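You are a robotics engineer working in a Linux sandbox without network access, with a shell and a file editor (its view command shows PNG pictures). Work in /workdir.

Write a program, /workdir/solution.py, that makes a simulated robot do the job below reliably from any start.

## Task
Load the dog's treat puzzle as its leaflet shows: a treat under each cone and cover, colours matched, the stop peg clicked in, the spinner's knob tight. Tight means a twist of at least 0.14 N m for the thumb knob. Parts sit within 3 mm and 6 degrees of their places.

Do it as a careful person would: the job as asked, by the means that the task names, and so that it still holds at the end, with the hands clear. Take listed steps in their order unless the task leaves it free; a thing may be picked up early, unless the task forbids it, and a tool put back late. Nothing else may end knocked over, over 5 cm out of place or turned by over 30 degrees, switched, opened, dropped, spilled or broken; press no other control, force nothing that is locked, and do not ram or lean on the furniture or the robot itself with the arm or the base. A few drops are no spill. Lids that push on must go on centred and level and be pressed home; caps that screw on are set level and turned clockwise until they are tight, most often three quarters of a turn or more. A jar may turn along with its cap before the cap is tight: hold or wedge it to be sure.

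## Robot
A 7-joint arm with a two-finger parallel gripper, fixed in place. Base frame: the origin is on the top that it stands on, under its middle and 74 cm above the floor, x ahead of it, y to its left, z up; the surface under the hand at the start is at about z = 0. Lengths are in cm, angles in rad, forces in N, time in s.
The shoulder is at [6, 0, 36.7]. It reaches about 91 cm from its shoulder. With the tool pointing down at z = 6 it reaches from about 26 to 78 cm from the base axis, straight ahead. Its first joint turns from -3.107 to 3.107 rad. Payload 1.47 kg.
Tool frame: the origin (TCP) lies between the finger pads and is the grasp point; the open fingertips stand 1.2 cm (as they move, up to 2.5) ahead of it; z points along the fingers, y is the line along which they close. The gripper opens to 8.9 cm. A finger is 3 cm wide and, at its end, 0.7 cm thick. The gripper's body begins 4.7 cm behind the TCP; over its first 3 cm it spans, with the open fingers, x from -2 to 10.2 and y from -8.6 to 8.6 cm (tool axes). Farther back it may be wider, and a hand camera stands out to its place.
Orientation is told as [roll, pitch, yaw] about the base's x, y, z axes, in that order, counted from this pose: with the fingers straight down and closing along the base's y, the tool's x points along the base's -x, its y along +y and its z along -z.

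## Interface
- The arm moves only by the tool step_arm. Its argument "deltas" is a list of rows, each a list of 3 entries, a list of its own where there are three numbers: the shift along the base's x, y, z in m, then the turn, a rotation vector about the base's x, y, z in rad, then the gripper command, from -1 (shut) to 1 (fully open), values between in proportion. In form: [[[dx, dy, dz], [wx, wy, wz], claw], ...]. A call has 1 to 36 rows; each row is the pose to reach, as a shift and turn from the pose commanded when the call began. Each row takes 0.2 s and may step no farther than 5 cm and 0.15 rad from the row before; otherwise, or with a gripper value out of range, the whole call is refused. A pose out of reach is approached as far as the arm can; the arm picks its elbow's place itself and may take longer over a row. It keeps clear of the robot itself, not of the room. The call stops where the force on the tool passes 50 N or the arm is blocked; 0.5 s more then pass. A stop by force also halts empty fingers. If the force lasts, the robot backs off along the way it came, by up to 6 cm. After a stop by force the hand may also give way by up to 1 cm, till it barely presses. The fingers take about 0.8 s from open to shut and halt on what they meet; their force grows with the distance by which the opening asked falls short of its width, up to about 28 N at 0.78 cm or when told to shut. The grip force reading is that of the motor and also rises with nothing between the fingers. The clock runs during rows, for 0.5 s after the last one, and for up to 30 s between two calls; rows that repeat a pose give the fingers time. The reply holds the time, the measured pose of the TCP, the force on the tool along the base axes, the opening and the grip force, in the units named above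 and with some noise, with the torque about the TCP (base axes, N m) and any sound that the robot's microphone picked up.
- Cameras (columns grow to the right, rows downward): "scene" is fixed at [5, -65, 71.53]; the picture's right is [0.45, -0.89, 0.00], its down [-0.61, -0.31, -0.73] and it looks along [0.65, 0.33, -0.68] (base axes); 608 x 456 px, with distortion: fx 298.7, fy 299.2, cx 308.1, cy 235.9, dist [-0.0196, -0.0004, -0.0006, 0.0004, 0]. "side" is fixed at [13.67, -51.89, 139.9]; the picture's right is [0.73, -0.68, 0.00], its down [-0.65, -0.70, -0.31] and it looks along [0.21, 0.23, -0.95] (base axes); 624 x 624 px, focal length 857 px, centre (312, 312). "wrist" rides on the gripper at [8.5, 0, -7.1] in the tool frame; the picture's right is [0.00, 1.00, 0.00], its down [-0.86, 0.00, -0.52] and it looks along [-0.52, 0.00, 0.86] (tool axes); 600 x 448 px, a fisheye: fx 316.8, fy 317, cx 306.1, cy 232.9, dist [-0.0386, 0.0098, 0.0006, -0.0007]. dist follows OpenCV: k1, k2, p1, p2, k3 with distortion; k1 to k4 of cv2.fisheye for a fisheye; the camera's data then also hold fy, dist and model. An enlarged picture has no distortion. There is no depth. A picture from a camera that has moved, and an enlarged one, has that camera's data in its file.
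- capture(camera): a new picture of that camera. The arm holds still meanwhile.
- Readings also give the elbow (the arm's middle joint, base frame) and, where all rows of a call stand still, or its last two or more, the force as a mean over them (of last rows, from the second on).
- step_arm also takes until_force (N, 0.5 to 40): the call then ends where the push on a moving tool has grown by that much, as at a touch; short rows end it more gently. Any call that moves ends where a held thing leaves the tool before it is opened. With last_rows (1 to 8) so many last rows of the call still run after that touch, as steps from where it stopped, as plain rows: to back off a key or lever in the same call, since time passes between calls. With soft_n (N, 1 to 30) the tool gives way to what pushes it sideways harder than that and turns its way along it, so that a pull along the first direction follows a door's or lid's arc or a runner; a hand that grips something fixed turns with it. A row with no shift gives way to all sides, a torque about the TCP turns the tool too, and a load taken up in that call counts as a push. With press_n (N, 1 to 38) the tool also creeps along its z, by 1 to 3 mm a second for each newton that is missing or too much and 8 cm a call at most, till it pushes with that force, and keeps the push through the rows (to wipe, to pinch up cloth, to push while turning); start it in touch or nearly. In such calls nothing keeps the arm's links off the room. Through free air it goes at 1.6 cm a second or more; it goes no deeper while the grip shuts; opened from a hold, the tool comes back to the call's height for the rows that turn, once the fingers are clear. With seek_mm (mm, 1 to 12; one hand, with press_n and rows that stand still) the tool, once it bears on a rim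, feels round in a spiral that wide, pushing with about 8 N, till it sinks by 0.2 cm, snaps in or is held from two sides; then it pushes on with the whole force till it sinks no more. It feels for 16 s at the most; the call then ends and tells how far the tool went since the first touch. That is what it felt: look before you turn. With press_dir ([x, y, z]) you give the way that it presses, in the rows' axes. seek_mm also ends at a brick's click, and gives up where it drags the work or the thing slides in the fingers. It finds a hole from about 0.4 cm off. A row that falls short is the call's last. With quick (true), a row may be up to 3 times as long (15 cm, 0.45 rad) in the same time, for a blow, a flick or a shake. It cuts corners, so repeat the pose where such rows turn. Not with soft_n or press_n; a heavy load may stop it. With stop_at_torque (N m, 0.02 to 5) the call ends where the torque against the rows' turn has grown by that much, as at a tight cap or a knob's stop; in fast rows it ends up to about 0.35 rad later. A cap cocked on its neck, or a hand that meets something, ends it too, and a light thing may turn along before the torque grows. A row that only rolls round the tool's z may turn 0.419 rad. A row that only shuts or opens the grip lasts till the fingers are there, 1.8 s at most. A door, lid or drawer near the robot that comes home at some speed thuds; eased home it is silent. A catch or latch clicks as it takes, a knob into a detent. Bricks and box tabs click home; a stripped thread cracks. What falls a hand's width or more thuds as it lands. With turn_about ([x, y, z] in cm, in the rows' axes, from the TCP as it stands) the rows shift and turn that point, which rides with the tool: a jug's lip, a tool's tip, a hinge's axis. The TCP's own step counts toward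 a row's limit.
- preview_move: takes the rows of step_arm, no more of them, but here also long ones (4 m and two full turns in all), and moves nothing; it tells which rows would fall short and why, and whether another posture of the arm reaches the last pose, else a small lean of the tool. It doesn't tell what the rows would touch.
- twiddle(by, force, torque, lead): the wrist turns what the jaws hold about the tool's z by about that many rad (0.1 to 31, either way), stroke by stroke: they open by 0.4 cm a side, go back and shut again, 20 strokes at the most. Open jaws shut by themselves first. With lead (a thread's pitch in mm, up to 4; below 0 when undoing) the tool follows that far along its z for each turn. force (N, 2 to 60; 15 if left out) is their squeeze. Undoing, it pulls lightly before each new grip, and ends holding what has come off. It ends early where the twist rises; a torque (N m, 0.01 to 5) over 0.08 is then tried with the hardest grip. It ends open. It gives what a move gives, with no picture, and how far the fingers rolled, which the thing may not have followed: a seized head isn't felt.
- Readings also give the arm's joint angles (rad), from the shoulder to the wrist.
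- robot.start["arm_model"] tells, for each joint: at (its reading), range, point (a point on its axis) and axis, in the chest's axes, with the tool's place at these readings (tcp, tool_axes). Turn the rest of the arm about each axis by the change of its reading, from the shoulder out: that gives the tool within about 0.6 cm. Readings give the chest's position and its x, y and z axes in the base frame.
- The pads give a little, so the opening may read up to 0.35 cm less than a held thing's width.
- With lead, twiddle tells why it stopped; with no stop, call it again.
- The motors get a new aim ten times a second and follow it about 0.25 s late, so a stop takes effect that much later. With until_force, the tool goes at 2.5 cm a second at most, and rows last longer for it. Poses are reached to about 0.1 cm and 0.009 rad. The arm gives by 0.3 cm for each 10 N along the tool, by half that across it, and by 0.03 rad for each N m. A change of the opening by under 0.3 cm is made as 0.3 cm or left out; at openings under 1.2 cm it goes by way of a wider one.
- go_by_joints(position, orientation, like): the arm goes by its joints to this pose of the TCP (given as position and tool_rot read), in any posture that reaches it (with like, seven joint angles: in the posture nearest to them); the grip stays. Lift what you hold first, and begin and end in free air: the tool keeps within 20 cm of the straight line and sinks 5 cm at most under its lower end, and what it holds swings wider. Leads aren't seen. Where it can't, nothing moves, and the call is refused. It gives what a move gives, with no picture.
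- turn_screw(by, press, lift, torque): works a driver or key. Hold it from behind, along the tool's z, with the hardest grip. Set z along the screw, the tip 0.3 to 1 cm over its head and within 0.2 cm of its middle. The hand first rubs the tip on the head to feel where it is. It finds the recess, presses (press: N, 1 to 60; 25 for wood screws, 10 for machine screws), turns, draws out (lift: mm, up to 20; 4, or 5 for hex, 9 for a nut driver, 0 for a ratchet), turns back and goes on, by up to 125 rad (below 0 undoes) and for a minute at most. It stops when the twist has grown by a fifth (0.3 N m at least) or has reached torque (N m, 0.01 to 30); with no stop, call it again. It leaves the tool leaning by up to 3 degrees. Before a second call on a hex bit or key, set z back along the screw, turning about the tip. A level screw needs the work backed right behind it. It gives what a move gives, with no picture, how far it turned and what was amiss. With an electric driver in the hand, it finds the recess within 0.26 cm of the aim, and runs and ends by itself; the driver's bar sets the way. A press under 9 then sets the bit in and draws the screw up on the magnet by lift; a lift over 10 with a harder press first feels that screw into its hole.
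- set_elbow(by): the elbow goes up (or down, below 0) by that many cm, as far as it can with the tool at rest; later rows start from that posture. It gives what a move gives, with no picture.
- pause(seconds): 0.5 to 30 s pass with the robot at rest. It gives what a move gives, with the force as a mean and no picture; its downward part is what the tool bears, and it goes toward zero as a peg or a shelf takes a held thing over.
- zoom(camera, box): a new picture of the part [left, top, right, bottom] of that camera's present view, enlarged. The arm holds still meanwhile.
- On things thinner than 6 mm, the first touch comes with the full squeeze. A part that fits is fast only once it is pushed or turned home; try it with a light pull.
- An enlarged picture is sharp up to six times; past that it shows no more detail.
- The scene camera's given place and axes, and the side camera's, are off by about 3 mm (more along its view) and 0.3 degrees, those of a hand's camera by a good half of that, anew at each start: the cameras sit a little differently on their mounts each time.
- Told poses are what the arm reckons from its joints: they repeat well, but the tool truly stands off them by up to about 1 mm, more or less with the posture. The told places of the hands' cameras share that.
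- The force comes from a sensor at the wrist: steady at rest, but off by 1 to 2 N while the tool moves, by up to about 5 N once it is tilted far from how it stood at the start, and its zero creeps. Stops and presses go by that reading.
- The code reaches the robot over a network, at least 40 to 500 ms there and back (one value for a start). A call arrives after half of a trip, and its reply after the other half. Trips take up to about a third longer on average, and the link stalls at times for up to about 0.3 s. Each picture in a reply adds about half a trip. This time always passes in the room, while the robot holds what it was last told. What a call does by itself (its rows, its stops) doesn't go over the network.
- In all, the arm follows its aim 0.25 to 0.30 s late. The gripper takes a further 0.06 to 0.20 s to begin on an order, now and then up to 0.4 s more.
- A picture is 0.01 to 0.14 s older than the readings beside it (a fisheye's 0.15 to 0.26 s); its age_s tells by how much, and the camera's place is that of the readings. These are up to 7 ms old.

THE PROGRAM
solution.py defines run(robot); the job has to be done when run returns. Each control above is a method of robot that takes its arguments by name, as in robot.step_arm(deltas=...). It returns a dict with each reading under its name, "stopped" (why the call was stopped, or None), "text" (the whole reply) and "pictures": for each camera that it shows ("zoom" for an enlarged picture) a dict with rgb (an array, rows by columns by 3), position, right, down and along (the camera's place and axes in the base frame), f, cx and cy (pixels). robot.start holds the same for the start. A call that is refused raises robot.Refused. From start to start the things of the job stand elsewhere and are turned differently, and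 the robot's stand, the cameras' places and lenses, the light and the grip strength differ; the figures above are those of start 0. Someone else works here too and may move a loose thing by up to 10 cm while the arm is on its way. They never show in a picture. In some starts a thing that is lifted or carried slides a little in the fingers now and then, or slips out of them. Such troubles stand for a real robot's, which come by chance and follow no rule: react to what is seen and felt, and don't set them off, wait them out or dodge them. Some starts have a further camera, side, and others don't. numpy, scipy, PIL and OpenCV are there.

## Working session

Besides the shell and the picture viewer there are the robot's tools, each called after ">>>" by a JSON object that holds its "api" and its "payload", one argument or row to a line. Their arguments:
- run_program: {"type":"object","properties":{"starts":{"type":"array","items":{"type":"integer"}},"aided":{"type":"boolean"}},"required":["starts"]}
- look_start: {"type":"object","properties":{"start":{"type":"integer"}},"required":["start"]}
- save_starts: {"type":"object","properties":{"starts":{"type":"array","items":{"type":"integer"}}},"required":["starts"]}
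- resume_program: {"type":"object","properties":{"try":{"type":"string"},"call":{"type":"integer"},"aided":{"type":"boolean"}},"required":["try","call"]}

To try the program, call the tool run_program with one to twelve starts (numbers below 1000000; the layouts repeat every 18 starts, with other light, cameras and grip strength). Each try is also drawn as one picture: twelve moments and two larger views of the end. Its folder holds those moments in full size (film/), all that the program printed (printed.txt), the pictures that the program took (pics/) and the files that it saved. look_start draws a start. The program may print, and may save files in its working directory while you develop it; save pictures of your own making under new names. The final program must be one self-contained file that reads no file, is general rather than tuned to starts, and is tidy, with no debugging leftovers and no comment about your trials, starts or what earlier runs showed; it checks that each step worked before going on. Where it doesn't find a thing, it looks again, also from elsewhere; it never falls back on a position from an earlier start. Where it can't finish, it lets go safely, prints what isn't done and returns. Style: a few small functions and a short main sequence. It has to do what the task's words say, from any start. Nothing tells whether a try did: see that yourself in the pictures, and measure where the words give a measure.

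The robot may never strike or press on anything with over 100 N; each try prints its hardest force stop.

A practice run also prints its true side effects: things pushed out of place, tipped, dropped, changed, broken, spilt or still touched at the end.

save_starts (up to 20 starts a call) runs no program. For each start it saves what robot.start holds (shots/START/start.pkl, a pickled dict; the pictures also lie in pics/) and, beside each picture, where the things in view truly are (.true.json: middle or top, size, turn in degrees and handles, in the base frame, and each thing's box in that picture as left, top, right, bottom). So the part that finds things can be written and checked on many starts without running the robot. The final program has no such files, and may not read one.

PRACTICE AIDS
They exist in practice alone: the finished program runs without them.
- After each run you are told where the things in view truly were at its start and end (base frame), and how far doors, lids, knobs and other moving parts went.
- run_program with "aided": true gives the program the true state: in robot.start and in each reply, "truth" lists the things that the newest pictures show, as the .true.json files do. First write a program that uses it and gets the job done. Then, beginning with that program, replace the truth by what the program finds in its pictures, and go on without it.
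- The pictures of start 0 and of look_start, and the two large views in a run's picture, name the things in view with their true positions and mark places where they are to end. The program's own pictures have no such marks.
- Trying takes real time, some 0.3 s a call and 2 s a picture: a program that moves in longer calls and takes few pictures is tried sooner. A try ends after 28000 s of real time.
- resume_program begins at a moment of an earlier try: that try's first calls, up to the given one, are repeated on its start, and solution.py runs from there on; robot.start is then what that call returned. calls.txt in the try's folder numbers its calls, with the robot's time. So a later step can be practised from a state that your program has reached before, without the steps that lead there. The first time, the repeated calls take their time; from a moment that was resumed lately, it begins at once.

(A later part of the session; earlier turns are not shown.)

```bash
cd /workdir; cat src/2_vision.py
```

```text
# ---------------------------------------------------------------- pictures

HUES = {"red": (0, 2.5), "brown": (16, 1.6), "orange": (26, 1.6), "wood": (38, 1.0), "yellow": (54, 2.6),
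        "green": (131, 1.0), "blue": (220, 1.8), "purple": (266, 1.8)}  # hue in degrees, and how narrow it is
SHADES = {"red": ((-25, 11), (0.45, 1)), "brown": ((-15, 24), (0.25, 0.66)), "orange": ((12, 35), (0.53, 1)),
          "yellow": ((36, 72), (0.5, 1)), "green": ((95, 165), (0.3, 1)), "blue": ((195, 240), (0.4, 1)),
          "purple": ((245, 300), (0.3, 1)), "white": ((0, 360), (0, 0.25)),
          "black": ((180, 255), (0.05, 0.25))}  # ranges of hue and saturation


class View:
    """A picture with its camera. `hidden` marks the pixels that say nothing about what is sought."""

    def __init__(self, picture):
        self.picture = picture
        self.told = np.eye(4)
        self.told[:3] = np.column_stack([picture[key] for key in ("right", "down", "along", "position")])
        self.pose = self.told
        self.focal = np.array([picture["f"], picture.get("fy", picture["f"])])
        self.middle = np.array([picture["cx"], picture["cy"]]) - 0.5
        self.rgb = balanced(picture["rgb"])
        self.glare = np.clip((picture["rgb"][..., 0] - 235.0) / 12, 0, 1)
        self.hidden = np.zeros(self.rgb.shape[:2], bool)
        self.scores = {}
        if picture.get("model") == "fisheye":
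            rows, columns = np.indices(self.hidden.shape)
            self.hidden = np.hypot(columns - self.middle[0], rows - self.middle[1]) > picture["f"]

    def stretch(self, angle):
        """The lens's image radius, in focal lengths, at this angle from its axis."""
        model, k = self.picture.get("model"), self.picture.get("dist")
        if model == "fisheye":
            return angle * np.polyval([*k[::-1], 1], angle ** 2)
        radius = np.tan(np.minimum(angle, 1.2))
        return radius * np.polyval([k[4], k[1], k[0], 1], radius ** 2) if model == "radial" else radius

    def project(self, points, pose=None):
        pose = self.pose if pose is None else pose
        local = (points - pose[:3, 3]) @ pose[:3, :3]
        off_axis = np.hypot(local[..., :1], local[..., 1:2]) + 1e-9
        return self.middle + self.focal * local[..., :2] * self.stretch(np.arctan2(off_axis, local[..., 2:])) / off_axis

    def onto(self, pixels, height):
        """The points of a level plane that these pixels show."""
        flat = (np.asarray(pixels, float) - self.middle) / self.focal
        radius = np.linalg.norm(flat, axis=-1, keepdims=True) + 1e-9
        angles = np.linspace(0, 1.2, 400)
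        angle = np.interp(radius, self.stretch(angles), angles)
        rays = np.concatenate([flat / radius * np.sin(angle), np.cos(angle)], -1) @ self.pose[:3, :3].T
        return self.pose[:3, 3] + rays * (height - self.pose[2, 3]) / np.minimum(rays[..., 2:], -1e-3)

    def scale(self, point):
        """Pixels to the cm at this point."""
        return self.focal[0] / np.linalg.norm(point - self.pose[:3, 3])

    def lookup(self, image, pixels, outside):
        columns, rows = np.moveaxis(np.rint(pixels).astype(int), -1, 0)
        inside = (columns >= 0) & (columns < image.shape[1]) & (rows >= 0) & (rows < image.shape[0])
        return np.where(inside, image[rows * inside, columns * inside], outside)

    def sees(self, points):
        return ~self.lookup(self.hidden, self.project(points), True)

    def paint(self, bodies, margin=0.0):
        """The pixels covered by these convex bodies, each given as points."""
        mask = np.zeros(self.hidden.shape, np.uint8)
        for points in bodies:
            if len(points) < 10:
                steps = np.linspace(0, 1, 12)[:, None, None, None]
                points = (points[:, None] * steps + points * (1 - steps)).reshape(-1, 3)
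            points = points[unit(points - self.pose[:3, 3]) @ self.pose[:3, 2] > 0.3]
            if len(points) > 2:
                hull = cv2.convexHull(np.rint(self.project(points)).astype(np.int32))
                cv2.fillConvexPoly(mask, hull, 1)
                cv2.polylines(mask, [hull], True, 1, 1 + int(2 * margin * self.scale(points.mean(0))))
        return mask > 0

    def without(self, bodies, margin=0.12):
        """A copy in which these bodies are hidden too."""
        view = copy(self)
        view.hidden = self.hidden | self.paint(bodies, margin)
        return view

    def score(self, colour):
        if colour not in self.scores:
            self.scores[colour] = colour_score(self.rgb, self.glare, colour).astype(np.float32)
        return self.scores[colour]

    def shade(self, colour):
        """The pixels that have this colour."""
        hue, saturation, value = cv2.split(cv2.cvtColor(self.rgb, cv2.COLOR_RGB2HSV))
        hues, saturations = SHADES[colour]
        return (((hue - hues[0]) % 360 <= hues[1] - hues[0] + 25 * self.glare) & (value > 140 * (colour == "white"))
                & (saturations[0] - 0.2 * self.glare <= saturation) & (saturation <= saturations[1]))


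def balanced(rgb):
    """The picture, smoothed a little, with its greys made neutral and of a set brightness."""
    image = cv2.GaussianBlur(rgb.astype(np.float32), (0, 0), 0.7)
    pixels = image[::4, ::4].reshape(-1, 3)
    grey = pixels[(np.ptp(pixels, axis=1) < 0.28 * pixels.max(1)) & (pixels.max(1) > 30) & (pixels.max(1) < 235)]
    if len(grey) < 100:
        return image
    return image / np.median(grey / grey.mean(1, keepdims=True), axis=0).astype(np.float32)


def colour_score(rgb, glare, colour):
    """High where the picture has this colour; about 0 on the grey table."""
    hue, saturation, value = cv2.split(cv2.cvtColor(rgb, cv2.COLOR_RGB2HSV))
    if colour == "white":
        return np.log(rgb.min(2) + 20) * 0.6 - saturation
    if colour == "black":  # little darker than the table, but bluer
        red, blue = np.log(rgb[..., 0] + 8), np.log(rgb[..., 2] + 8)
        return 3.5 * np.clip(blue - red, -0.1, 0.13) - 0.5 * red - np.maximum(saturation - 0.25, 0)
    centre, narrow = HUES[colour]
    if colour == "orange":  # where its red is overexposed, it looks yellower than it is
        hue = hue - np.clip(hue - centre, 0, 28) * glare
    off = np.radians(hue - centre)
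    return np.maximum(saturation * value / (value + 12) * (np.cos(off) - narrow * abs(np.sin(off))), 0)


# ---------------------------------------------------------------- fitting outlines

def outline(view, bodies, pose, spacing):
    """Points on the outline of a union of convex bodies as the camera sees it, and the outline's directions there."""
    eye = apply(inv(pose), view.pose[:3, 3])[0]
    ahead = unit(np.vstack(bodies).mean(0) - eye)
    right = unit(np.cross(pose[:3, :3].T @ view.pose[:3, 1], ahead))
    axes = np.column_stack([right, np.cross(ahead, right), ahead])

    def flat(points):
        local = (points - eye) @ axes
        return (1000 * local[:, :2] / np.maximum(local[:, 2:], 0.5)).astype(np.float32)

    rims = [points[cv2.convexHull(flat(points), returnPoints=False).ravel()] for points in bodies]
    places, directions = [], []
    for rim in rims:
        sides = np.roll(rim, -1, 0) - rim
        ends = np.concatenate([[0], np.cumsum(np.linalg.norm(sides, axis=1))])
        along = np.arange(spacing / 2, ends[-1], spacing)
        side = np.searchsorted(ends, along) - 1
        points = rim[side] + unit(sides[side]) * (along - ends[side])[:, None]
        free = np.ones(len(points), bool)
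        for other in (flat(other) for other in rims if other is not rim):
            free &= [cv2.pointPolygonTest(other, pixel, True) < -1 for pixel in flat(points).tolist()]
        places.append(points[free])
        directions.append(unit(sides[side])[free])
    return np.vstack(places), np.vstack(directions)


def edges(view, colour, bodies, pose, reach):
    """Where the colour ends within `reach` of the outline: model points, their pixels, the normals, and how
    many of the outline's points were in view."""
    size = np.ptp(np.vstack(bodies), axis=0).max()
    points, directions = outline(view, bodies, pose, max(0.15, size / 45))
    world = apply(pose, points)
    pixels = view.project(world)
    normals = unit(view.project(apply(pose, points + 0.01 * directions)) - pixels + 1e-9)[:, ::-1] * [1, -1]
    width = np.clip(reach * view.scale(world.mean(0)), 2.5, 60)
    clear = ~view.lookup(view.hidden, pixels[:, None] + normals[:, None] * np.array([[-3], [0], [3]]), True).any(1)
    points, pixels, normals = points[clear], pixels[clear], normals[clear]
    if not len(points):
        return points, pixels, normals, 0
    steps = np.arange(-width - 2, width + 2, 0.25)
    grid = (pixels[:, None] + normals[:, None] * steps[:, None]).astype(np.float32)
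    profile = cv2.remap(view.score(colour), grid, None, cv2.INTER_LINEAR, borderMode=cv2.BORDER_REPLICATE)
    drop = -10 * gaussian_filter1d(profile, 4, axis=1, order=1, mode="nearest")
    drop[view.lookup(view.hidden, grid, True)] = 0
    best = (drop * np.exp(-0.5 * (steps / width) ** 2)).argmax(1)
    found = (drop[np.arange(len(best)), best] > 0.05) & (abs(steps[best]) < width)
    return points[found], (pixels + normals * steps[best, None])[found], normals[found], len(points)


class Match:
    """The edges that one view shows near a model's outlines."""

    def __init__(self, view, model, pose, reach):
        found = [edges(view, colour, [getattr(body, "points", body) for body in bodies], pose, reach)
                 for colour, bodies in model.items()]
        self.view = view
        self.points, self.pixels, self.normals = (np.vstack([part[k] for part in found]) for k in range(3))
        self.in_view = sum(part[3] for part in found)
        self.scale = view.scale(pose[:3, 3])

    def errors(self, pose, bleed, camera=None):
        """Each edge's distance from the outline, in cm, if colours bleed outward by that many pixels."""
        pixels = self.view.project(apply(pose, self.points), camera)
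        return (((pixels - self.pixels) * self.normals).sum(1) + bleed) / self.scale


@dataclass
class Fit:
    pose: np.ndarray
    hits: int  # the outline's points that lie on an edge
    share: float  # of those in view
    error: float

    def shows(self, kind):
        return self.hits > 12 and self.error < (0.1 if kind.colour in HUES else 0.13)


UPRIGHT = 0.12  # the most that a standing part seems to lean
ON_TABLE = (3, 3, 0, 0, 0, 1)


def bleed(value):
    return 1.0 + 1.8 * np.tanh(value / 5)


def fit(views, model, pose, spread, reaches):
    """The pose near this one that puts the model's outlines on the views' edges. `spread` tells how far each of
    the three shifts and turns, in the model's frame, may be expected to go."""
    spread, delta = np.array(spread, float), np.zeros(7)
    for reach in reaches:
        matches = [Match(view, model, pose @ twist(delta[:6] * spread), reach) for view in views]
        noise = max(reach / 4, 0.4 / matches[0].scale)

        def errors(values):
            moved = pose @ twist(values[:6] * spread)
            misfit = np.concatenate([match.errors(moved, bleed(values[6])) for match in matches]) / noise
            return np.concatenate([np.sign(misfit) * np.sqrt(np.log1p(misfit ** 2)), values])

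        delta = least_squares(errors, delta, method="lm", max_nfev=60).x
    pose = pose @ twist(delta[:6] * spread)
    misfit = abs(np.concatenate([match.errors(pose, bleed(delta[6])) for match in matches]))
    hits = misfit < max(0.12, 1.2 / matches[0].scale)
    in_view = max(sum(match.in_view for match in matches), 1)
    return Fit(pose, hits.sum(), hits.sum() / in_view, (np.minimum(misfit, 0.3).sum() + 0.3 * (in_view - len(hits))) / in_view)


def calibrate(views, board):
    """The hand camera's offset on its mount, from views of the board with different headings."""
    spread, values = np.array([0.2] * 3 + [0.004] * 3 + [1, 1, 0.1, 0]), np.zeros(10)

    def unpack(values):
        scaled = values * spread
        return twist(scaled[:6]), board @ frame(scaled[6], scaled[7], 0, scaled[8])

    for reach in (0.6, 0.3, 0.15, 0.15):
        mount, pose = unpack(values)
        for view in views:
            view.pose = view.told @ mount
        matches = [Match(view, BOARD_MODEL, pose, reach) for view in views]

        def errors(values):
            mount, pose = unpack(values)
            misfit = np.concatenate([match.errors(pose, bleed(values[9]), match.view.told @ mount) for match in matches]) / (reach / 3)
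            return np.concatenate([np.sign(misfit) * np.sqrt(np.log1p(misfit ** 2)), 3 * values])

        values = least_squares(errors, values, method="lm", max_nfev=100).x
    return unpack(values)


# ---------------------------------------------------------------- finding things

def best_poses(views, probes, places, yaws, count):
    """The level poses at which weighted probe points, (score of a view, points, weight), gather the most."""
    totals = np.zeros((len(yaws), len(places)))
    for view in views:
        for score, points, weight in probes:
            image = np.where(view.hidden, 0, score(view))
            for k, yaw in enumerate(yaws):
                pixels = view.project(apply(frame(yaw=yaw), points) + places[:, None])
                totals[k] += weight * view.lookup(image, pixels, 0).mean(1)
    order = np.unravel_index(np.argsort(-totals, axis=None)[:count], totals.shape)
    return [frame(*places[place], yaws[yaw]) for yaw, place in zip(*order)]


def level_grid(xs, ys, height=0.0):
    return np.array([[x, y, height] for x in xs for y in ys])


def find_board(view):
    """The board's pose from one picture, or None."""
    def blurred(colour):
        return lambda view: cv2.GaussianBlur(np.minimum(view.score(colour), 0.3), (0, 0), 2)

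    places = level_grid(np.arange(-40, 85, 1.5), np.arange(-80, 80, 1.5))
    places = places[view.lookup(view.score("wood"), view.project(places + [0, 0, BOARD_TOP]), 0) > 0.1]
    if not len(places):
        return None
    probes = [(blurred(colour), solids[0].points[::9], 1.0) for colour, solids in RING_SOLIDS.items()]
    probes += [(blurred(colour), level_grid((x - 1.5, x, x + 1.5), [-9.05], 4.1), 0.7) for colour, (x, _) in SLOTS.items()]
    probes += [(blurred("wood"), level_grid((2, 8, 14), (-9, 0, 9), BOARD_TOP), 1.0)]
    guesses = best_poses([view], probes, places, np.radians(np.arange(0, 360, 8)), 3)
    found = max((fit([view], BOARD_MODEL, guess, ON_TABLE, (2, 1.2, 0.6, 0.3)) for guess in guesses),
                key=lambda found: found.hits)
    return found.pose if found.hits > 90 and found.share > 0.4 else None


def find_leaflet(views, board):
    """The leaflet's pose: a white face that stands behind the board, with dark table along its foot."""
    def paper(view):
        white = view.score("white")
        table = np.percentile(white[~view.hidden], 25)
        return cv2.blur(np.clip((white - table) / 0.2 - 2, -1, 1), (3, 3))

    def face(xs, ups):
        return np.array([[x, *(LEAFLET_FOOT + up * (LEAFLET_HEAD - LEAFLET_FOOT))] for x in xs for up in ups])

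    across = np.linspace(-19.5, 19.5, 7)
    beside = np.vstack([level_grid(across, [-12.0]), level_grid((-24, 24), (-10, -7, -4))])
    probes = [(paper, face(across, (0.04, 0.3, 0.6, 0.95)), 1.0), (paper, face(across, [0.03]), 0.5), (paper, beside, -1.2)]
    places = apply(board, level_grid(np.arange(-36, 37, 2.0), np.arange(14, 52, 2.0)))
    guess = best_poses(views, probes, places, yaw_of(board) + np.radians(np.arange(-48, 49, 6)), 1)[0]
    return fit(views, {"white": [LEAFLET_FACE]}, guess, ON_TABLE, (2.5, 1.5, 0.8, 0.4))


def blobs(view, kind, covered):
    """The outline of each patch that has the part's colour and isn't `covered`."""
    mask = view.score(kind.colour) > 0.17 if kind.colour in HUES else view.shade(kind.colour)
    mask = cv2.morphologyEx((mask & ~covered).astype(np.uint8), cv2.MORPH_OPEN, np.ones((3, 3), np.uint8))
    contours, _ = cv2.findContours(mask, cv2.RETR_EXTERNAL, cv2.CHAIN_APPROX_NONE)
    return [contour[:, 0] for contour in contours if len(contour) > 12]


def guesses(view, kind, contour):
    """Upright poses of the part that might explain this patch."""
    points = view.onto(contour, min(kind.height / 2, 1.0 if kind in COVERS else 9))
    (x, y), sides, angle = cv2.minAreaRect(points[:, :2].astype(np.float32))
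    yaw = np.radians(angle) + (sides[1] > sides[0]) * np.pi / 2
    pose = frame(x, y, 0, yaw)
    if np.hypot(x - SHOULDER[0], y) > 100:
        return []
    expected = view.paint(Thing(kind, pose).bodies()).sum()
    if not 0.35 * expected < cv2.contourArea(contour) < 2.5 * expected:
        return []
    return [pose @ frame(yaw=turn) for turn in ((0, np.pi / 2) if kind in COVERS else (0,))]


def fit_part(views, kind, pose, sunk=0.0, ring=()):
    """Fit a part that may have moved or turned on its support. Its foot may be sunk that far into a hole, and a
    ring of its own colour may stand round it."""
    base = frame(*pose[:3, 3])
    bodies = Thing(kind, inv(base) @ pose).bodies() + [body - base[:3, 3] for body in ring]
    if sunk:
        bodies = [np.maximum(body, [-np.inf, -np.inf, min(sunk, kind.height - 0.2)]) for body in bodies]
    turning = kind.symmetry == 2 or tilt_of(pose) > UPRIGHT
    found = fit(views, {kind.colour: bodies}, base, (0.5, 0.5, 0, 0, 0, 0.2 * turning), (0.9, 0.5, 0.25, 0.15))
    found.pose = found.pose @ inv(base) @ pose
    return found


def has_colour(view, kind, pose):
    """Whether the picture has the part's colour inside its outline."""
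    inside = view.paint(Thing(kind, pose).bodies()) & ~view.hidden
    return inside.sum() > 10 and view.shade(kind.colour)[inside].mean() > (0.25 if kind is PEG else 0.4)


def detect(view, kind, covered):
    """The fits of all parts of this kind that the view shows standing on the table."""
    found = []
    for contour in blobs(view, kind, covered):
        fits = [fit_part([view], kind, pose) for pose in guesses(view, kind, contour)]
        best = min(fits, key=lambda found: found.error, default=None)
        if best and best.shows(kind) and has_colour(view, kind, best.pose):
            found.append(best)
    return found


def spots_of_colour(views, kind, centre, count):
    """The points near this centre where all the views show a patch of the part's colour and size."""
    steps = np.arange(-20, 20.1, 0.5)
    points = np.vstack([level_grid(centre[0] + steps, centre[1] + steps, height) for height in np.arange(0.9, 7, 0.7)])
    responses = []
    for view in views:
        size = kind.width * view.scale(centre) / 3
        score = np.where(view.hidden, np.median(view.score(kind.colour)), view.score(kind.colour))
        patches = cv2.GaussianBlur(score, (0, 0), size) - cv2.GaussianBlur(score, (0, 0), 2.5 * size)
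        responses.append(view.lookup(np.where(view.hidden, 0, patches), view.project(points), 0))
    response, spots = np.sort(responses, axis=0)[-2:].min(0) + np.mean(responses, axis=0), []
    for _ in range(count):
        spots.append(points[response.argmax()])
        response[np.linalg.norm((points - spots[-1]) * [1, 1, 0.5], axis=1) < 2.5] = -np.inf
    return spots


def resting_poses(kind, point):
    """The poses in which a part can lie with its middle over this point of a flat place."""
    for tilt in kind.tilts:
        part = Thing(kind, frame(pitch=tilt))
        pose = shifted(part.pose, -np.append(part.middle()[:2], np.vstack(part.bodies())[:, 2].min() if tilt else 0))
        if tilt % np.pi:
            yaws = np.arange(8) * np.pi / 4
        else:
            yaws = np.arange(0, 3.1, np.pi / (12 if kind is BONE else 4)) if kind.symmetry == 2 else [0.0]
        yield from (frame(*point, yaw) @ pose for yaw in yaws)


def fit_freely(views, kind, pose):
    """Fit a part that may lean on something, or lie on top of it."""
    middle = frame(z=kind.height / 2)
    spread = (1, 1, 1, 0.4, 0.4, 0.4 * (kind.symmetry == 2))
    found = fit(views, {kind.colour: Thing(kind, inv(middle)).bodies()}, pose @ middle, spread, (1.2, 0.8, 0.5, 0.25, 0.15))
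    flipped = kind in (TREAT, BONE) and tilt_of(found.pose) > np.pi / 2  # these are the same either way up
    found.pose = found.pose @ frame(roll=np.pi * flipped) @ inv(middle)
    return found


def find_anyhow(views, kind, centre, floor):
    """The pose of a part near this centre, however it lies, or None. `floor` gives the height under a point."""
    fits = []
    for spot in spots_of_colour(views, kind, centre, 4):
        height = floor(kind, spot)
        sunk = BOARD_TOP - height if height else 0
        fits += [fit_part(views, kind, pose, sunk * (tilt_of(pose) < UPRIGHT)) for pose in resting_poses(kind, [*spot[:2], height])]
    fits.sort(key=lambda found: found.error)
    free = sorted((fit_freely(views, kind, found.pose) for found in fits[:8]), key=lambda found: found.error)
    upended = frame(z=kind.height, roll=np.pi)
    free += [fit_freely(views, kind, found.pose @ upended) for found in free[:2]]
    doubts = [found.error + 0.012 * (tilt_of(found.pose) > UPRIGHT) for found in fits] + [found.error + 0.03 for found in free]
    for found in np.array(fits + free)[np.argsort(doubts)]:
        if (found.shows(kind) and found.hits > 40 and -0.6 < np.vstack(Thing(kind, found.pose).bodies())[:, 2].min() < 6
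                and sum(has_colour(view, kind, found.pose) for view in views) >= 2):
            return found.pose
    return None


def hand_bodies(tool, gap):
    return [apply(tool, box_points(box, 1.0)) for box in finger_boxes(gap) + PALM_BOXES[:1]]
```

```bash
cd /workdir; cat src/3_motion.py src/4_plan.py
```

```text
# ---------------------------------------------------------------- the arm

def tool_pose(point, heading, lean):
    """The tool pointing down with its camera towards `heading`, leaning so that the camera's side rises."""
    return frame(*point, heading, -lean, np.pi)


def posture(pose):
    """A tool pose as the arm sees it: bearing, radius, height, the camera's heading from outward, pitch, roll."""
    x, y = pose[:2, 3] - SHOULDER[:2]
    roll, pitch, heading = Rotation.from_matrix(pose[:3, :3]).as_euler("xyz")
    bearing = np.arctan2(y, x)
    return np.array([bearing, np.hypot(x, y), pose[2, 3], wrap(heading - bearing), pitch, wrap(roll - np.pi)])


def pose_at(posture):
    bearing, radius, height, heading, pitch, roll = posture
    return frame(SHOULDER[0] + radius * np.cos(bearing), SHOULDER[1] + radius * np.sin(bearing), height,
                 heading + bearing, pitch, roll + np.pi)


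def offset(start, pose):
    """The shift and the rotation vector from one pose to another, in the base's axes."""
    turn = pose[..., :3, :3] @ np.swapaxes(start[..., :3, :3], -1, -2)
    return pose[..., :3, 3] - start[..., :3, 3], Rotation.from_matrix(turn).as_rotvec()


def chain(joints):
    """The poses of the seven joints and of the tool, for rows of joint angles."""
    poses = [np.eye(4)]
    for link, axis, angles in zip(LINKS, JOINT_AXES, joints.T):
        step = np.tile(link, (len(angles), 1, 1))
        step[:, :3, :3] = Rotation.from_rotvec(np.outer(angles, axis)).as_matrix()
        poses.append(poses[-1] @ step)
    return np.stack(poses[1:] + [poses[-1] @ TOOL_LINK], 1)


def drawn_to(joints, tools, rounds):
    """The joint angles that these turn into as the tool goes to these poses: the arm moves as little as it can."""
    for _ in range(rounds):
        links = chain(joints)
        axes = (links[:, :7, :3, :3] @ JOINT_AXES[:, :, None])[..., 0]
        effects = np.concatenate([np.cross(axes, links[:, 7:, :3, 3] - links[:, :7, :3, 3]) / 100, axes], -1)
        shift, turn = offset(links[:, 7], tools)
        wanted = np.hstack([shift / 100, turn])[..., None]
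        steps = (effects @ np.linalg.solve(effects.swapaxes(1, 2) @ effects + 2e-4 * np.eye(6), wanted))[..., 0]
        joints = joints + steps / np.maximum(2 * abs(steps).max(1, keepdims=True), 1)
    return joints


def easy_joints(tools):
    """Joint angles for these tool poses with the elbow up and the wrist as straight as may be."""
    seeds = [[bearing, 0.3, 0, 2.2, 0, 0.5 + pitch * np.cos(heading), -heading]
             for bearing, _, _, heading, pitch, _ in map(posture, tools)]
    return drawn_to(np.array(seeds), tools, 8)


def trace(joints, ways):
    """The joint angles along several ways that begin at these angles."""
    path = [np.tile(joints, (len(ways), 1))]
    for row in range(max(map(len, ways))):
        path.append(drawn_to(path[-1], np.array([way[min(row, len(way) - 1)] for way in ways]), 2))
    return [angles[1:len(way) + 1] for way, angles in zip(ways, np.swapaxes(path, 0, 1))]


def leeway(joints, tools):
    """How far these angles are from the joints' ends; 0 where they don't give these tool poses."""
    shift, turn = offset(chain(joints)[:, 7], tools)
    reached = np.linalg.norm(shift, axis=1) + 10 * np.linalg.norm(turn, axis=1) < 0.5
    return reached * np.minimum(joints - JOINT_ENDS[0], JOINT_ENDS[1] - joints).min(1)


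def sweep(postures):
    """Poses a row apart on the way through these postures."""
    poses = []
    for start, end in zip(postures, postures[1:]):
        change = end - start
        length = np.linalg.norm(change[:3] * [max(start[1], end[1]), 1, 1])
        turn = np.linalg.norm([change[0] + change[3], change[4], change[5]])
        rows = int(np.ceil(max(length / 3, turn / 0.12)))
        poses += [pose_at(start + change * (k + 1) / rows) for k in range(rows)]
    return poses


class Hand:
    """The robot's tool, with its latest readings."""

    def __init__(self, robot):
        self.robot = robot
        self.claw = 1.0
        self.mount = np.eye(4)
        self.heard = ""
        self.unloaded = np.zeros(3)
        self.read(robot.start)

    def read(self, reply):
        self.reply = reply
        self.heard += str(reply.get("heard", ""))
        self.pose = frame(*reply["position"], *reply["tool_rot"][::-1]) @ np.diag([-1.0, 1, -1, 1])
        self.gap = reply["finger_gap"]
        self.posture = posture(self.pose)
        self.joints = np.array(reply["joint angles"])
        wound = self.joints[4] + self.joints[6]
        self.posture[3] = wrap(self.posture[3] + wound) - wound
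        return reply

    def rows(self, poses):
        offsets = (offset(self.pose, pose) for pose in poses)
        return [[(shift / 100).tolist(), turn.tolist(), self.claw] for shift, turn in offsets]

    def follow(self, poses, **options):
        """Go through these poses; tells whether that ran to its end."""
        size = 36 if np.linalg.norm(offset(self.pose, poses[min(len(poses) - 1, 20)])[1]) < 1.2 else 22
        if self.read(self.robot.step_arm(deltas=self.rows(poses[:size]), **options))["stopped"]:
            return False
        return len(poses) <= size or (self.at(poses[size - 1], 1.0) and self.follow(poses[size:], **options))

    def at(self, pose, slack):
        shift, turn = offset(self.pose, pose)
        return np.linalg.norm(shift) < slack and np.linalg.norm(turn) < slack / 10

    def straight(self, goal, step=1.5, **options):
        """Go in a straight line; tells whether the tool got there."""
        shift, turn = offset(self.pose, goal)
        rows = int(max(np.linalg.norm(shift) / step, np.linalg.norm(turn) / 0.1)) + 1
        turned = [twist([0, 0, 0, *turn * k / rows])[:3, :3] @ self.pose[:3, :3] for k in range(1, rows + 1)]
        poses = [shifted(self.pose, shift * k / rows) for k in range(1, rows + 1)]
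        for pose, axes in zip(poses, turned):
            pose[:3, :3] = axes
        return self.follow(poses + [goal], **options) and self.at(goal, 0.4)

    def weigh(self):
        """Note the force that is read while nothing touches."""
        self.unloaded = np.array(self.reply["contact_force"])

    def borne(self):
        """The force with which the tool is held up."""
        return self.reply["contact_force"][2] - self.unloaded[2]

    def push(self, force, over=None):
        """Take a step towards pushing down with this force: over that pose, or else with no force sideways."""
        shift = (self.reply["contact_force"] - self.unloaded - [0, 0, force]) * [0.03, 0.03, 0.05]
        if over is not None:
            shift[:2] = over[:2, 3] - self.pose[:2, 3]
        self.follow([shifted(self.pose, np.clip(shift, -0.4, 0.4) * k / 3) for k in (1, 2, 3, 3, 3)])

    def press_home(self, lowest, over=None):
        """Push harder and harder until a snap is heard or the tool is down at that height; then ease off."""
        for force in (*range(6, 48, 3), 47, 47):
            if "snap" not in self.heard and self.pose[2, 3] > lowest:
                self.push(force, over)
        for _ in range(12):
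            if self.borne() > 4:
                self.push(max(self.borne() - 8, 1), over)

    def swing(self, pose, joints):
        """Go to a pose by the joints. The tool swings about meanwhile."""
        angles = Rotation.from_matrix(pose[:3, :3] * [-1, 1, -1]).as_euler("xyz")
        self.read(self.robot.go_by_joints(position=pose[:3, 3].tolist(), orientation=angles.tolist(), like=joints.tolist()))

    def set_gap(self, gap):
        self.claw = float(np.clip(2 * gap / FULL_GAP - 1, -1, 1))
        self.follow([self.pose])

    def look(self):
        return self.view(self.robot.capture(camera="wrist"))

    def view(self, reply):
        view = View(reply["pictures"]["wrist"])
        view.pose = view.told @ self.mount
        return view.without(hand_bodies(self.pose, self.gap))


# ---------------------------------------------------------------- planning

LEANS = np.radians([0, 8, -8, 15, -15, 22, -22, 30, -30, 37, 44, 50, 56])
OPEN, LET_GO = 1.5, 0.8  # how much wider than a part the fingers stand to come to it, and to leave it
APPROACH, LIFT = 7.0, 3.5
HEIGHTS = (0, 7, 8.5, 10, 11.5, 13, 15, 18, 24, 31, 38)  # at which the tool may travel
RESTS = [(11.5, -4.5), (9.5, -1.0), (3.0, 1.0), (12.5, 8.0)]  # flat places on the board


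def hand_balls(gap):
    """The hand as balls in the tool frame: centres, and radii that hold a safety margin."""
    boxes = zip(finger_boxes(gap) + PALM_BOXES + [CAMERA_BOX], [0, 0.1, 0.4, 0.6] * 2 + [0.8] * 4)
    balls = [(point, margin) for box, margin in boxes for point in box_points(box, 0.75 + 1.5 * margin)]
    return np.array([point for point, _ in balls]), np.array([margin for _, margin in balls])


def grip_on(kind, heading, lean):
    """The tool's pose on a part, in the part's frame. A leaning hand holds with its fingers' lower corners."""
    aside = min(0.9, 1.5 * abs(lean))
    corner = kind.grip_height - min(0.35, 1.4 * abs(lean))
    height = corner + (1.5 - aside) * np.sin(abs(lean)) + 0.6 * np.cos(lean)
    return tool_pose((0, 0, height), heading, lean) @ frame(np.sign(lean) * aside, 0, 0.6 - tip_reach(kind.width))


def backed(poses, distance):
    """Tool poses drawn back from a grip, between straight up and along the fingers."""
    poses = np.array(poses)
    poses[..., :3, 3] += distance * unit([0, 0, 1] - poses[..., :3, 2])
    return poses


class Scene:
    """What is known to stand on the table."""

    def __init__(self):
        self.board = self.leaflet = None
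        self.loose = []
        self.fitted = []  # things in their places, with poses in the board's frame
        self.homes = []  # points of the table on which parts stood at first

    def things(self):
        return self.loose + [Thing(thing.kind, self.board @ thing.pose) for thing in self.fitted]

    def lacks(self, kind):
        return sum(thing.kind is kind for thing in self.loose + self.fitted) < kind.count

    def floor(self, kind, point):
        """The height at which a part stands at this point: on the table, on the board or in a well."""
        spot = apply(inv(self.board), point)[0] * [1, 1, 0]
        if kind is TREAT and np.linalg.norm(spot[:2] - WELLS, axis=1).min() < 1.2:
            return WELL_FLOOR
        return BOARD_TOP if SLAB.distance(spot + [0, 0, 1]) < 0 else 0.0

    def add(self, new):
        """Take note of a loose thing, unless a better sighting speaks against it."""
        twins = [thing for thing in self.loose + self.fitted if thing.kind is new.kind and new.kind.count == 1]
        rivals = twins + [thing for thing in self.loose if apart(thing.pose, new.pose) < 2.2]
        if all(thing.quality <= new.quality and thing not in self.fitted for thing in rivals):
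            self.loose = [thing for thing in self.loose if thing not in rivals] + [new]

    def obstacles(self):
        """Poses with their solids, and a margin to keep from them."""
        found = [(np.eye(4), STAND, 0.5)]
        if self.leaflet is not None:
            found += [(self.leaflet @ EASEL_SLOPE, [EASEL_SOLID], 0.3), (self.leaflet, [WALL], 0)]
        elif self.board is not None:
            found.append((self.board, BACKYARD, 0))
        if self.board is not None:
            found.append((self.board, BOARD_SOLIDS, 0))
        return found + [(thing.pose, thing.kind.solids, 0.2) for thing in self.things()]

    def clearances(self, centres, radii, skip=None):
        """For each set of balls, its distances from the table and from every obstacle, as far as they are small."""
        found = [(centres[..., 2] - radii).min(1)]
        for pose, solids, margin in self.obstacles():
            if skip is None or pose is not skip.pose:
                local = apply(inv(pose), centres)
                corners, border = np.vstack([solid.points for solid in solids]), radii[:, None] + 4
                near = np.all((local > corners.min(0) - border) & (local < corners.max(0) + border), -1)
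                distances = np.full(near.shape, np.inf)
                distances[near] = np.min([solid.distance(local[near]) for solid in solids], axis=0)
                found.append((distances - radii).min(1) - margin)
        return np.array(found)

    def room(self, poses, joints, gap, skip=None, load=None):
        """The clearances of the hand, its load and the forearm at these tool poses and joint angles."""
        points, radii = hand_balls(gap)
        if load:
            points = np.vstack([points, apply(load.pose, load.kind.points[::3])])
            radii = np.pad(radii, (0, len(points) - len(radii)))
        links = chain(joints)
        arm = [apply(poses, [[0, 0, -23]]), apply(links[:, 4], [[0, 0, -back] for back in (0, 9, 18)]), links[:, 3:4, :3, 3]]
        return self.clearances(np.concatenate([apply(poses, points), *arm], 1), np.append(radii, [6, 6.5, 5.5, 6, 8]), skip)

    def costs(self, poses, gap, skip=None, least=0.1):
        """How awkward each tool pose is; infinite where it is out of reach or nearer than `least` to something."""
        poses = np.array(poses)
        joints = easy_joints(poses)
        play = leeway(joints, poses)
        bent_back = np.maximum(0.3 - joints[:, 5], 0) * np.linalg.norm(poses[:, :2, 2], axis=1)  # there the wrist may flip
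        costs = joints ** 2 @ [0, 0, 0.4, 0, 0.3, 0, 0.15] + 6 * bent_back + 12 * np.maximum(0.5 - play, 0) ** 2
        reached = play > 0.22
        costs[~reached] = np.inf
        if reached.any():
            room = self.room(poses[reached], joints[reached], gap, skip)
            costs[reached] += np.where(room.min(0) < least, np.inf, (np.maximum(1.3 - room[1:], 0) ** 2).sum(0))
        return costs

    def pick_costs(self, tools, thing):
        """The cost of coming to a thing with each of these tool poses."""
        stages = [(APPROACH, OPEN), (LIFT, OPEN), (0, OPEN), (0, 0)]
        return sum(self.costs(backed(tools, back), thing.kind.width + slack, thing) for back, slack in stages) / 2.5

    def place_costs(self, places, grip, thing):
        """The cost of letting go of a thing at each of these poses, with the tool at `grip` on it."""
        drops = places[:, 2, 3] - places[:, 2, 3].min()
        return self.costs(places @ grip, thing.kind.width + LET_GO, thing) + 1.5 * drops

    def grasp(self, thing, places, steepest=np.inf, headings=None):
        """The best tool pose on a standing thing from which it can be brought to one of these poses, or None."""
        kind, best, least = thing.kind, None, np.inf
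        for lean in LEANS[abs(LEANS) <= steepest]:
            for heading in headings or kind.twists:
                grip, cost = grip_on(kind, heading, lean), 6 * abs(lean) + abs(np.sin(2 * heading))
                if cost < least:
                    tools = thing.pose @ kind.turns @ grip
                    picks = cost + self.pick_costs(tools, thing)
                    cost = picks.min() + (self.place_costs(places, grip, thing).min() if picks.min() < least else 0)
                    if cost < least:
                        best, least = tools[picks.argmin()], cost
        return best

    def any_grasp(self, thing):
        """A tool pose on a thing, however it lies, from which it can be put down nearest to upright, or None."""
        kind = thing.kind
        leans = np.radians(np.arange(-180, 180, 7.5))
        holds = [(0, 0.9), (0, 0.5), (0.7, 0.6), (-0.7, 0.6)]  # how far the tips stand aside and beyond the part's axis
        grips = np.array([[tool_pose((0, 0, kind.grip_height + 0.5), heading, lean) @ frame(aside, 0, depth - tip_reach(kind.width))
                           for heading in kind.twists for aside, depth in holds] for lean in leans])
        tools = thing.pose @ kind.turns[:, None, None] @ grips
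        slope, downward = abs(tools[..., 2, 1]), -tools[..., 2, 2]
        unturned = np.maximum(np.maximum(leans - 1.1, -leans - 0.4), 0)[:, None]
        costs = 8 * unturned + 2 * np.arccos(np.clip(downward, -1, 1)) + 5 * slope + 0.1 * (np.arange(grips.shape[1]) % 4)
        usable = (slope < slope.min() + 0.15) & (downward > 0.5)
        tools, costs = tools[usable], costs[usable]
        for batch in np.array_split(costs.argsort(), len(costs) // 200 + 1):
            totals = costs[batch] + self.pick_costs(tools[batch], thing)
            if totals.min() < np.inf:
                return tools[batch[totals.argmin()]]
        return None

    def rest(self, load):
        """A tool pose at which to put the load down on a free and handy place, as near to upright as may be."""
        spots = np.vstack([apply(self.board, [[*spot, BOARD_TOP] for spot in RESTS]), *self.homes])
        upright = np.arctan2(load.pose[0, 2], -load.pose[2, 2])
        gap = load.kind.width + LET_GO
        tools, costs = [], []
        for lean in np.unique(np.clip(upright, -np.arange(0.1, 1.4, 0.12), np.arange(0.1, 1.4, 0.12))):
            tool = tool_pose((0, 0, 0), 0, lean)
            part, fingers = Thing(load.kind, tool @ load.pose), apply(tool, hand_balls(gap)[0])
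            lowest = min(np.vstack(part.bodies())[:, 2].min(), fingers[:, 2].min() - 0.25)
            tool = shifted(tool, -np.append(part.middle()[:2], lowest))
            for spot in spots:
                bearing, radius = posture(frame(*spot))[:2]
                for heading in np.arange(-1.8, 1.9, 0.6):
                    tools.append(frame(*spot, bearing + heading) @ tool)
                    costs.append(10 * tilt_of(part.pose) * (1 + spot[2] / 10) + max(0, 28 - radius, radius - 64))
        tools = np.array(tools)
        points = apply(tools @ load.pose, load.kind.points[::3])
        points[..., 2] = BOARD_TOP + 0.8
        free = self.clearances(points, np.zeros(points.shape[1]))[1:].min(0)
        costs = np.where(free > 0.7, costs + np.maximum(3 - free, 0) + self.costs(tools, gap), np.inf)
        if costs.min() == np.inf:
            raise Trouble(f"there is no place to put the {load.kind.name} down")
        return tools[costs.argmin()]

    def touch_pose(self, point, stances, stroke=(0, 0, 0)):
        """A tool pose that sets the shut fingertips on a point, best side by side along `stroke`, or None.
        A stance is a lean, and how far the tips' middle then stands aside."""
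        tools, costs = [], []
        for (lean, aside), turn in product(stances, np.arange(24) * np.pi / 12):
            tools.append(tool_pose(point, np.arctan2(stroke[1], stroke[0]) + turn, lean) @ frame(aside, 0, -tip_reach(0)))
            costs.append(30 * abs(lean) + 5 * abs(tools[-1][:3, 0] @ stroke))
        costs = (np.array(costs) + self.costs(tools, 0, skip=Thing(None, self.board))
                 + self.costs([raised(tool, 4) for tool in tools], 0))
        return tools[costs.argmin()] if costs.min() < np.inf else None

    def viewpoint(self, point, distance, gap, heading, best_lean):
        """A tool pose that shows this point from that far or farther, best with this lean and this heading from outward."""
        bearing = np.arctan2(point[1], point[0] - SHOULDER[0])
        turns, leans = np.array(list(product(np.linspace(-2.4, 2.4, 13), np.radians([-10, 0, 15, 30, 45, 60])))).T
        tools = [tool_pose((0, 0, 0), bearing + turn, lean) for turn, lean in zip(turns, leans)]
        for far in (distance, distance + 10, distance + 20):
            poses = [shifted(tool, point - apply(tool @ CAMERA, [0, 0, far])[0]) for tool in tools]
            costs = self.costs(poses, gap, least=2.0)
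            costs += 8 * abs(leans - best_lean) if heading is None else 3 * abs(leans - best_lean) + 2 * abs(turns - heading)
            if costs.min() < np.inf:
                return poses[costs.argmin()]
        return pose_at([np.clip(bearing, -1.5, 1.5), 42, 33, 0, -0.5, 0])

    def route(self, hand, goal, load=None, wound=np.inf):
        """Poses from the hand to a tool pose, or None: the lowest way that is roomy, or else the roomiest. No joint
        may come to its end on it. `wound` bounds the arm's roll at the goal, and every joint's turn in four rows."""
        start, end, tips = hand.posture, posture(goal), np.array([hand.pose, goal])
        outs = (0, 4) if min(start[1], end[1]) < 28 else (0,)  # a step away from the stand before rising
        ways = []
        for out, height, radii in product(outs, HEIGHTS, ((0, 100), (28, 64), (38, 55), (50, 55))):
            ends = np.array([start] * 4 + [end] * 4)
            ends[1:7, 1] += out * (ends[1:7, 1] < 28)
            ends[2:6, 2] = np.maximum(ends[2:6, 2], height)
            ends[3:5, 1] = np.clip(ends[3:5, 1], *radii)
            ways.append(np.array(sweep(ends) + [goal] * 2))
        least = min(0.12, leeway(hand.joints[None], tips[:1])[0] - 0.02)
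        roomiest, most = None, -np.inf
        for poses, joints in zip(ways, trace(hand.joints, ways)):
            steady = max(4 * abs(np.diff(joints, axis=0)).max(), *abs(joints[-1, [2, 4]])) < wound
            if steady and leeway(joints, poses).min() > max(least, 0):
                room = self.room(poses, joints, hand.gap, load=load).min(0)
                at_tips = self.room(tips, np.array([hand.joints, joints[-1]]), hand.gap, load=load).min(0)
                away = np.linalg.norm(poses[:, None, :3, 3] - tips[:, :3, 3], axis=-1)
                spare = (room - np.minimum((at_tips - 0.1 + 0.15 * away).min(1), 1.5)).min()
                if spare > 0:
                    return list(poses)
                if spare > most + 0.1 and room.min() > min(0.2, at_tips.min() - 0.4):
                    roomiest, most = list(poses), spare
        return roomiest
```

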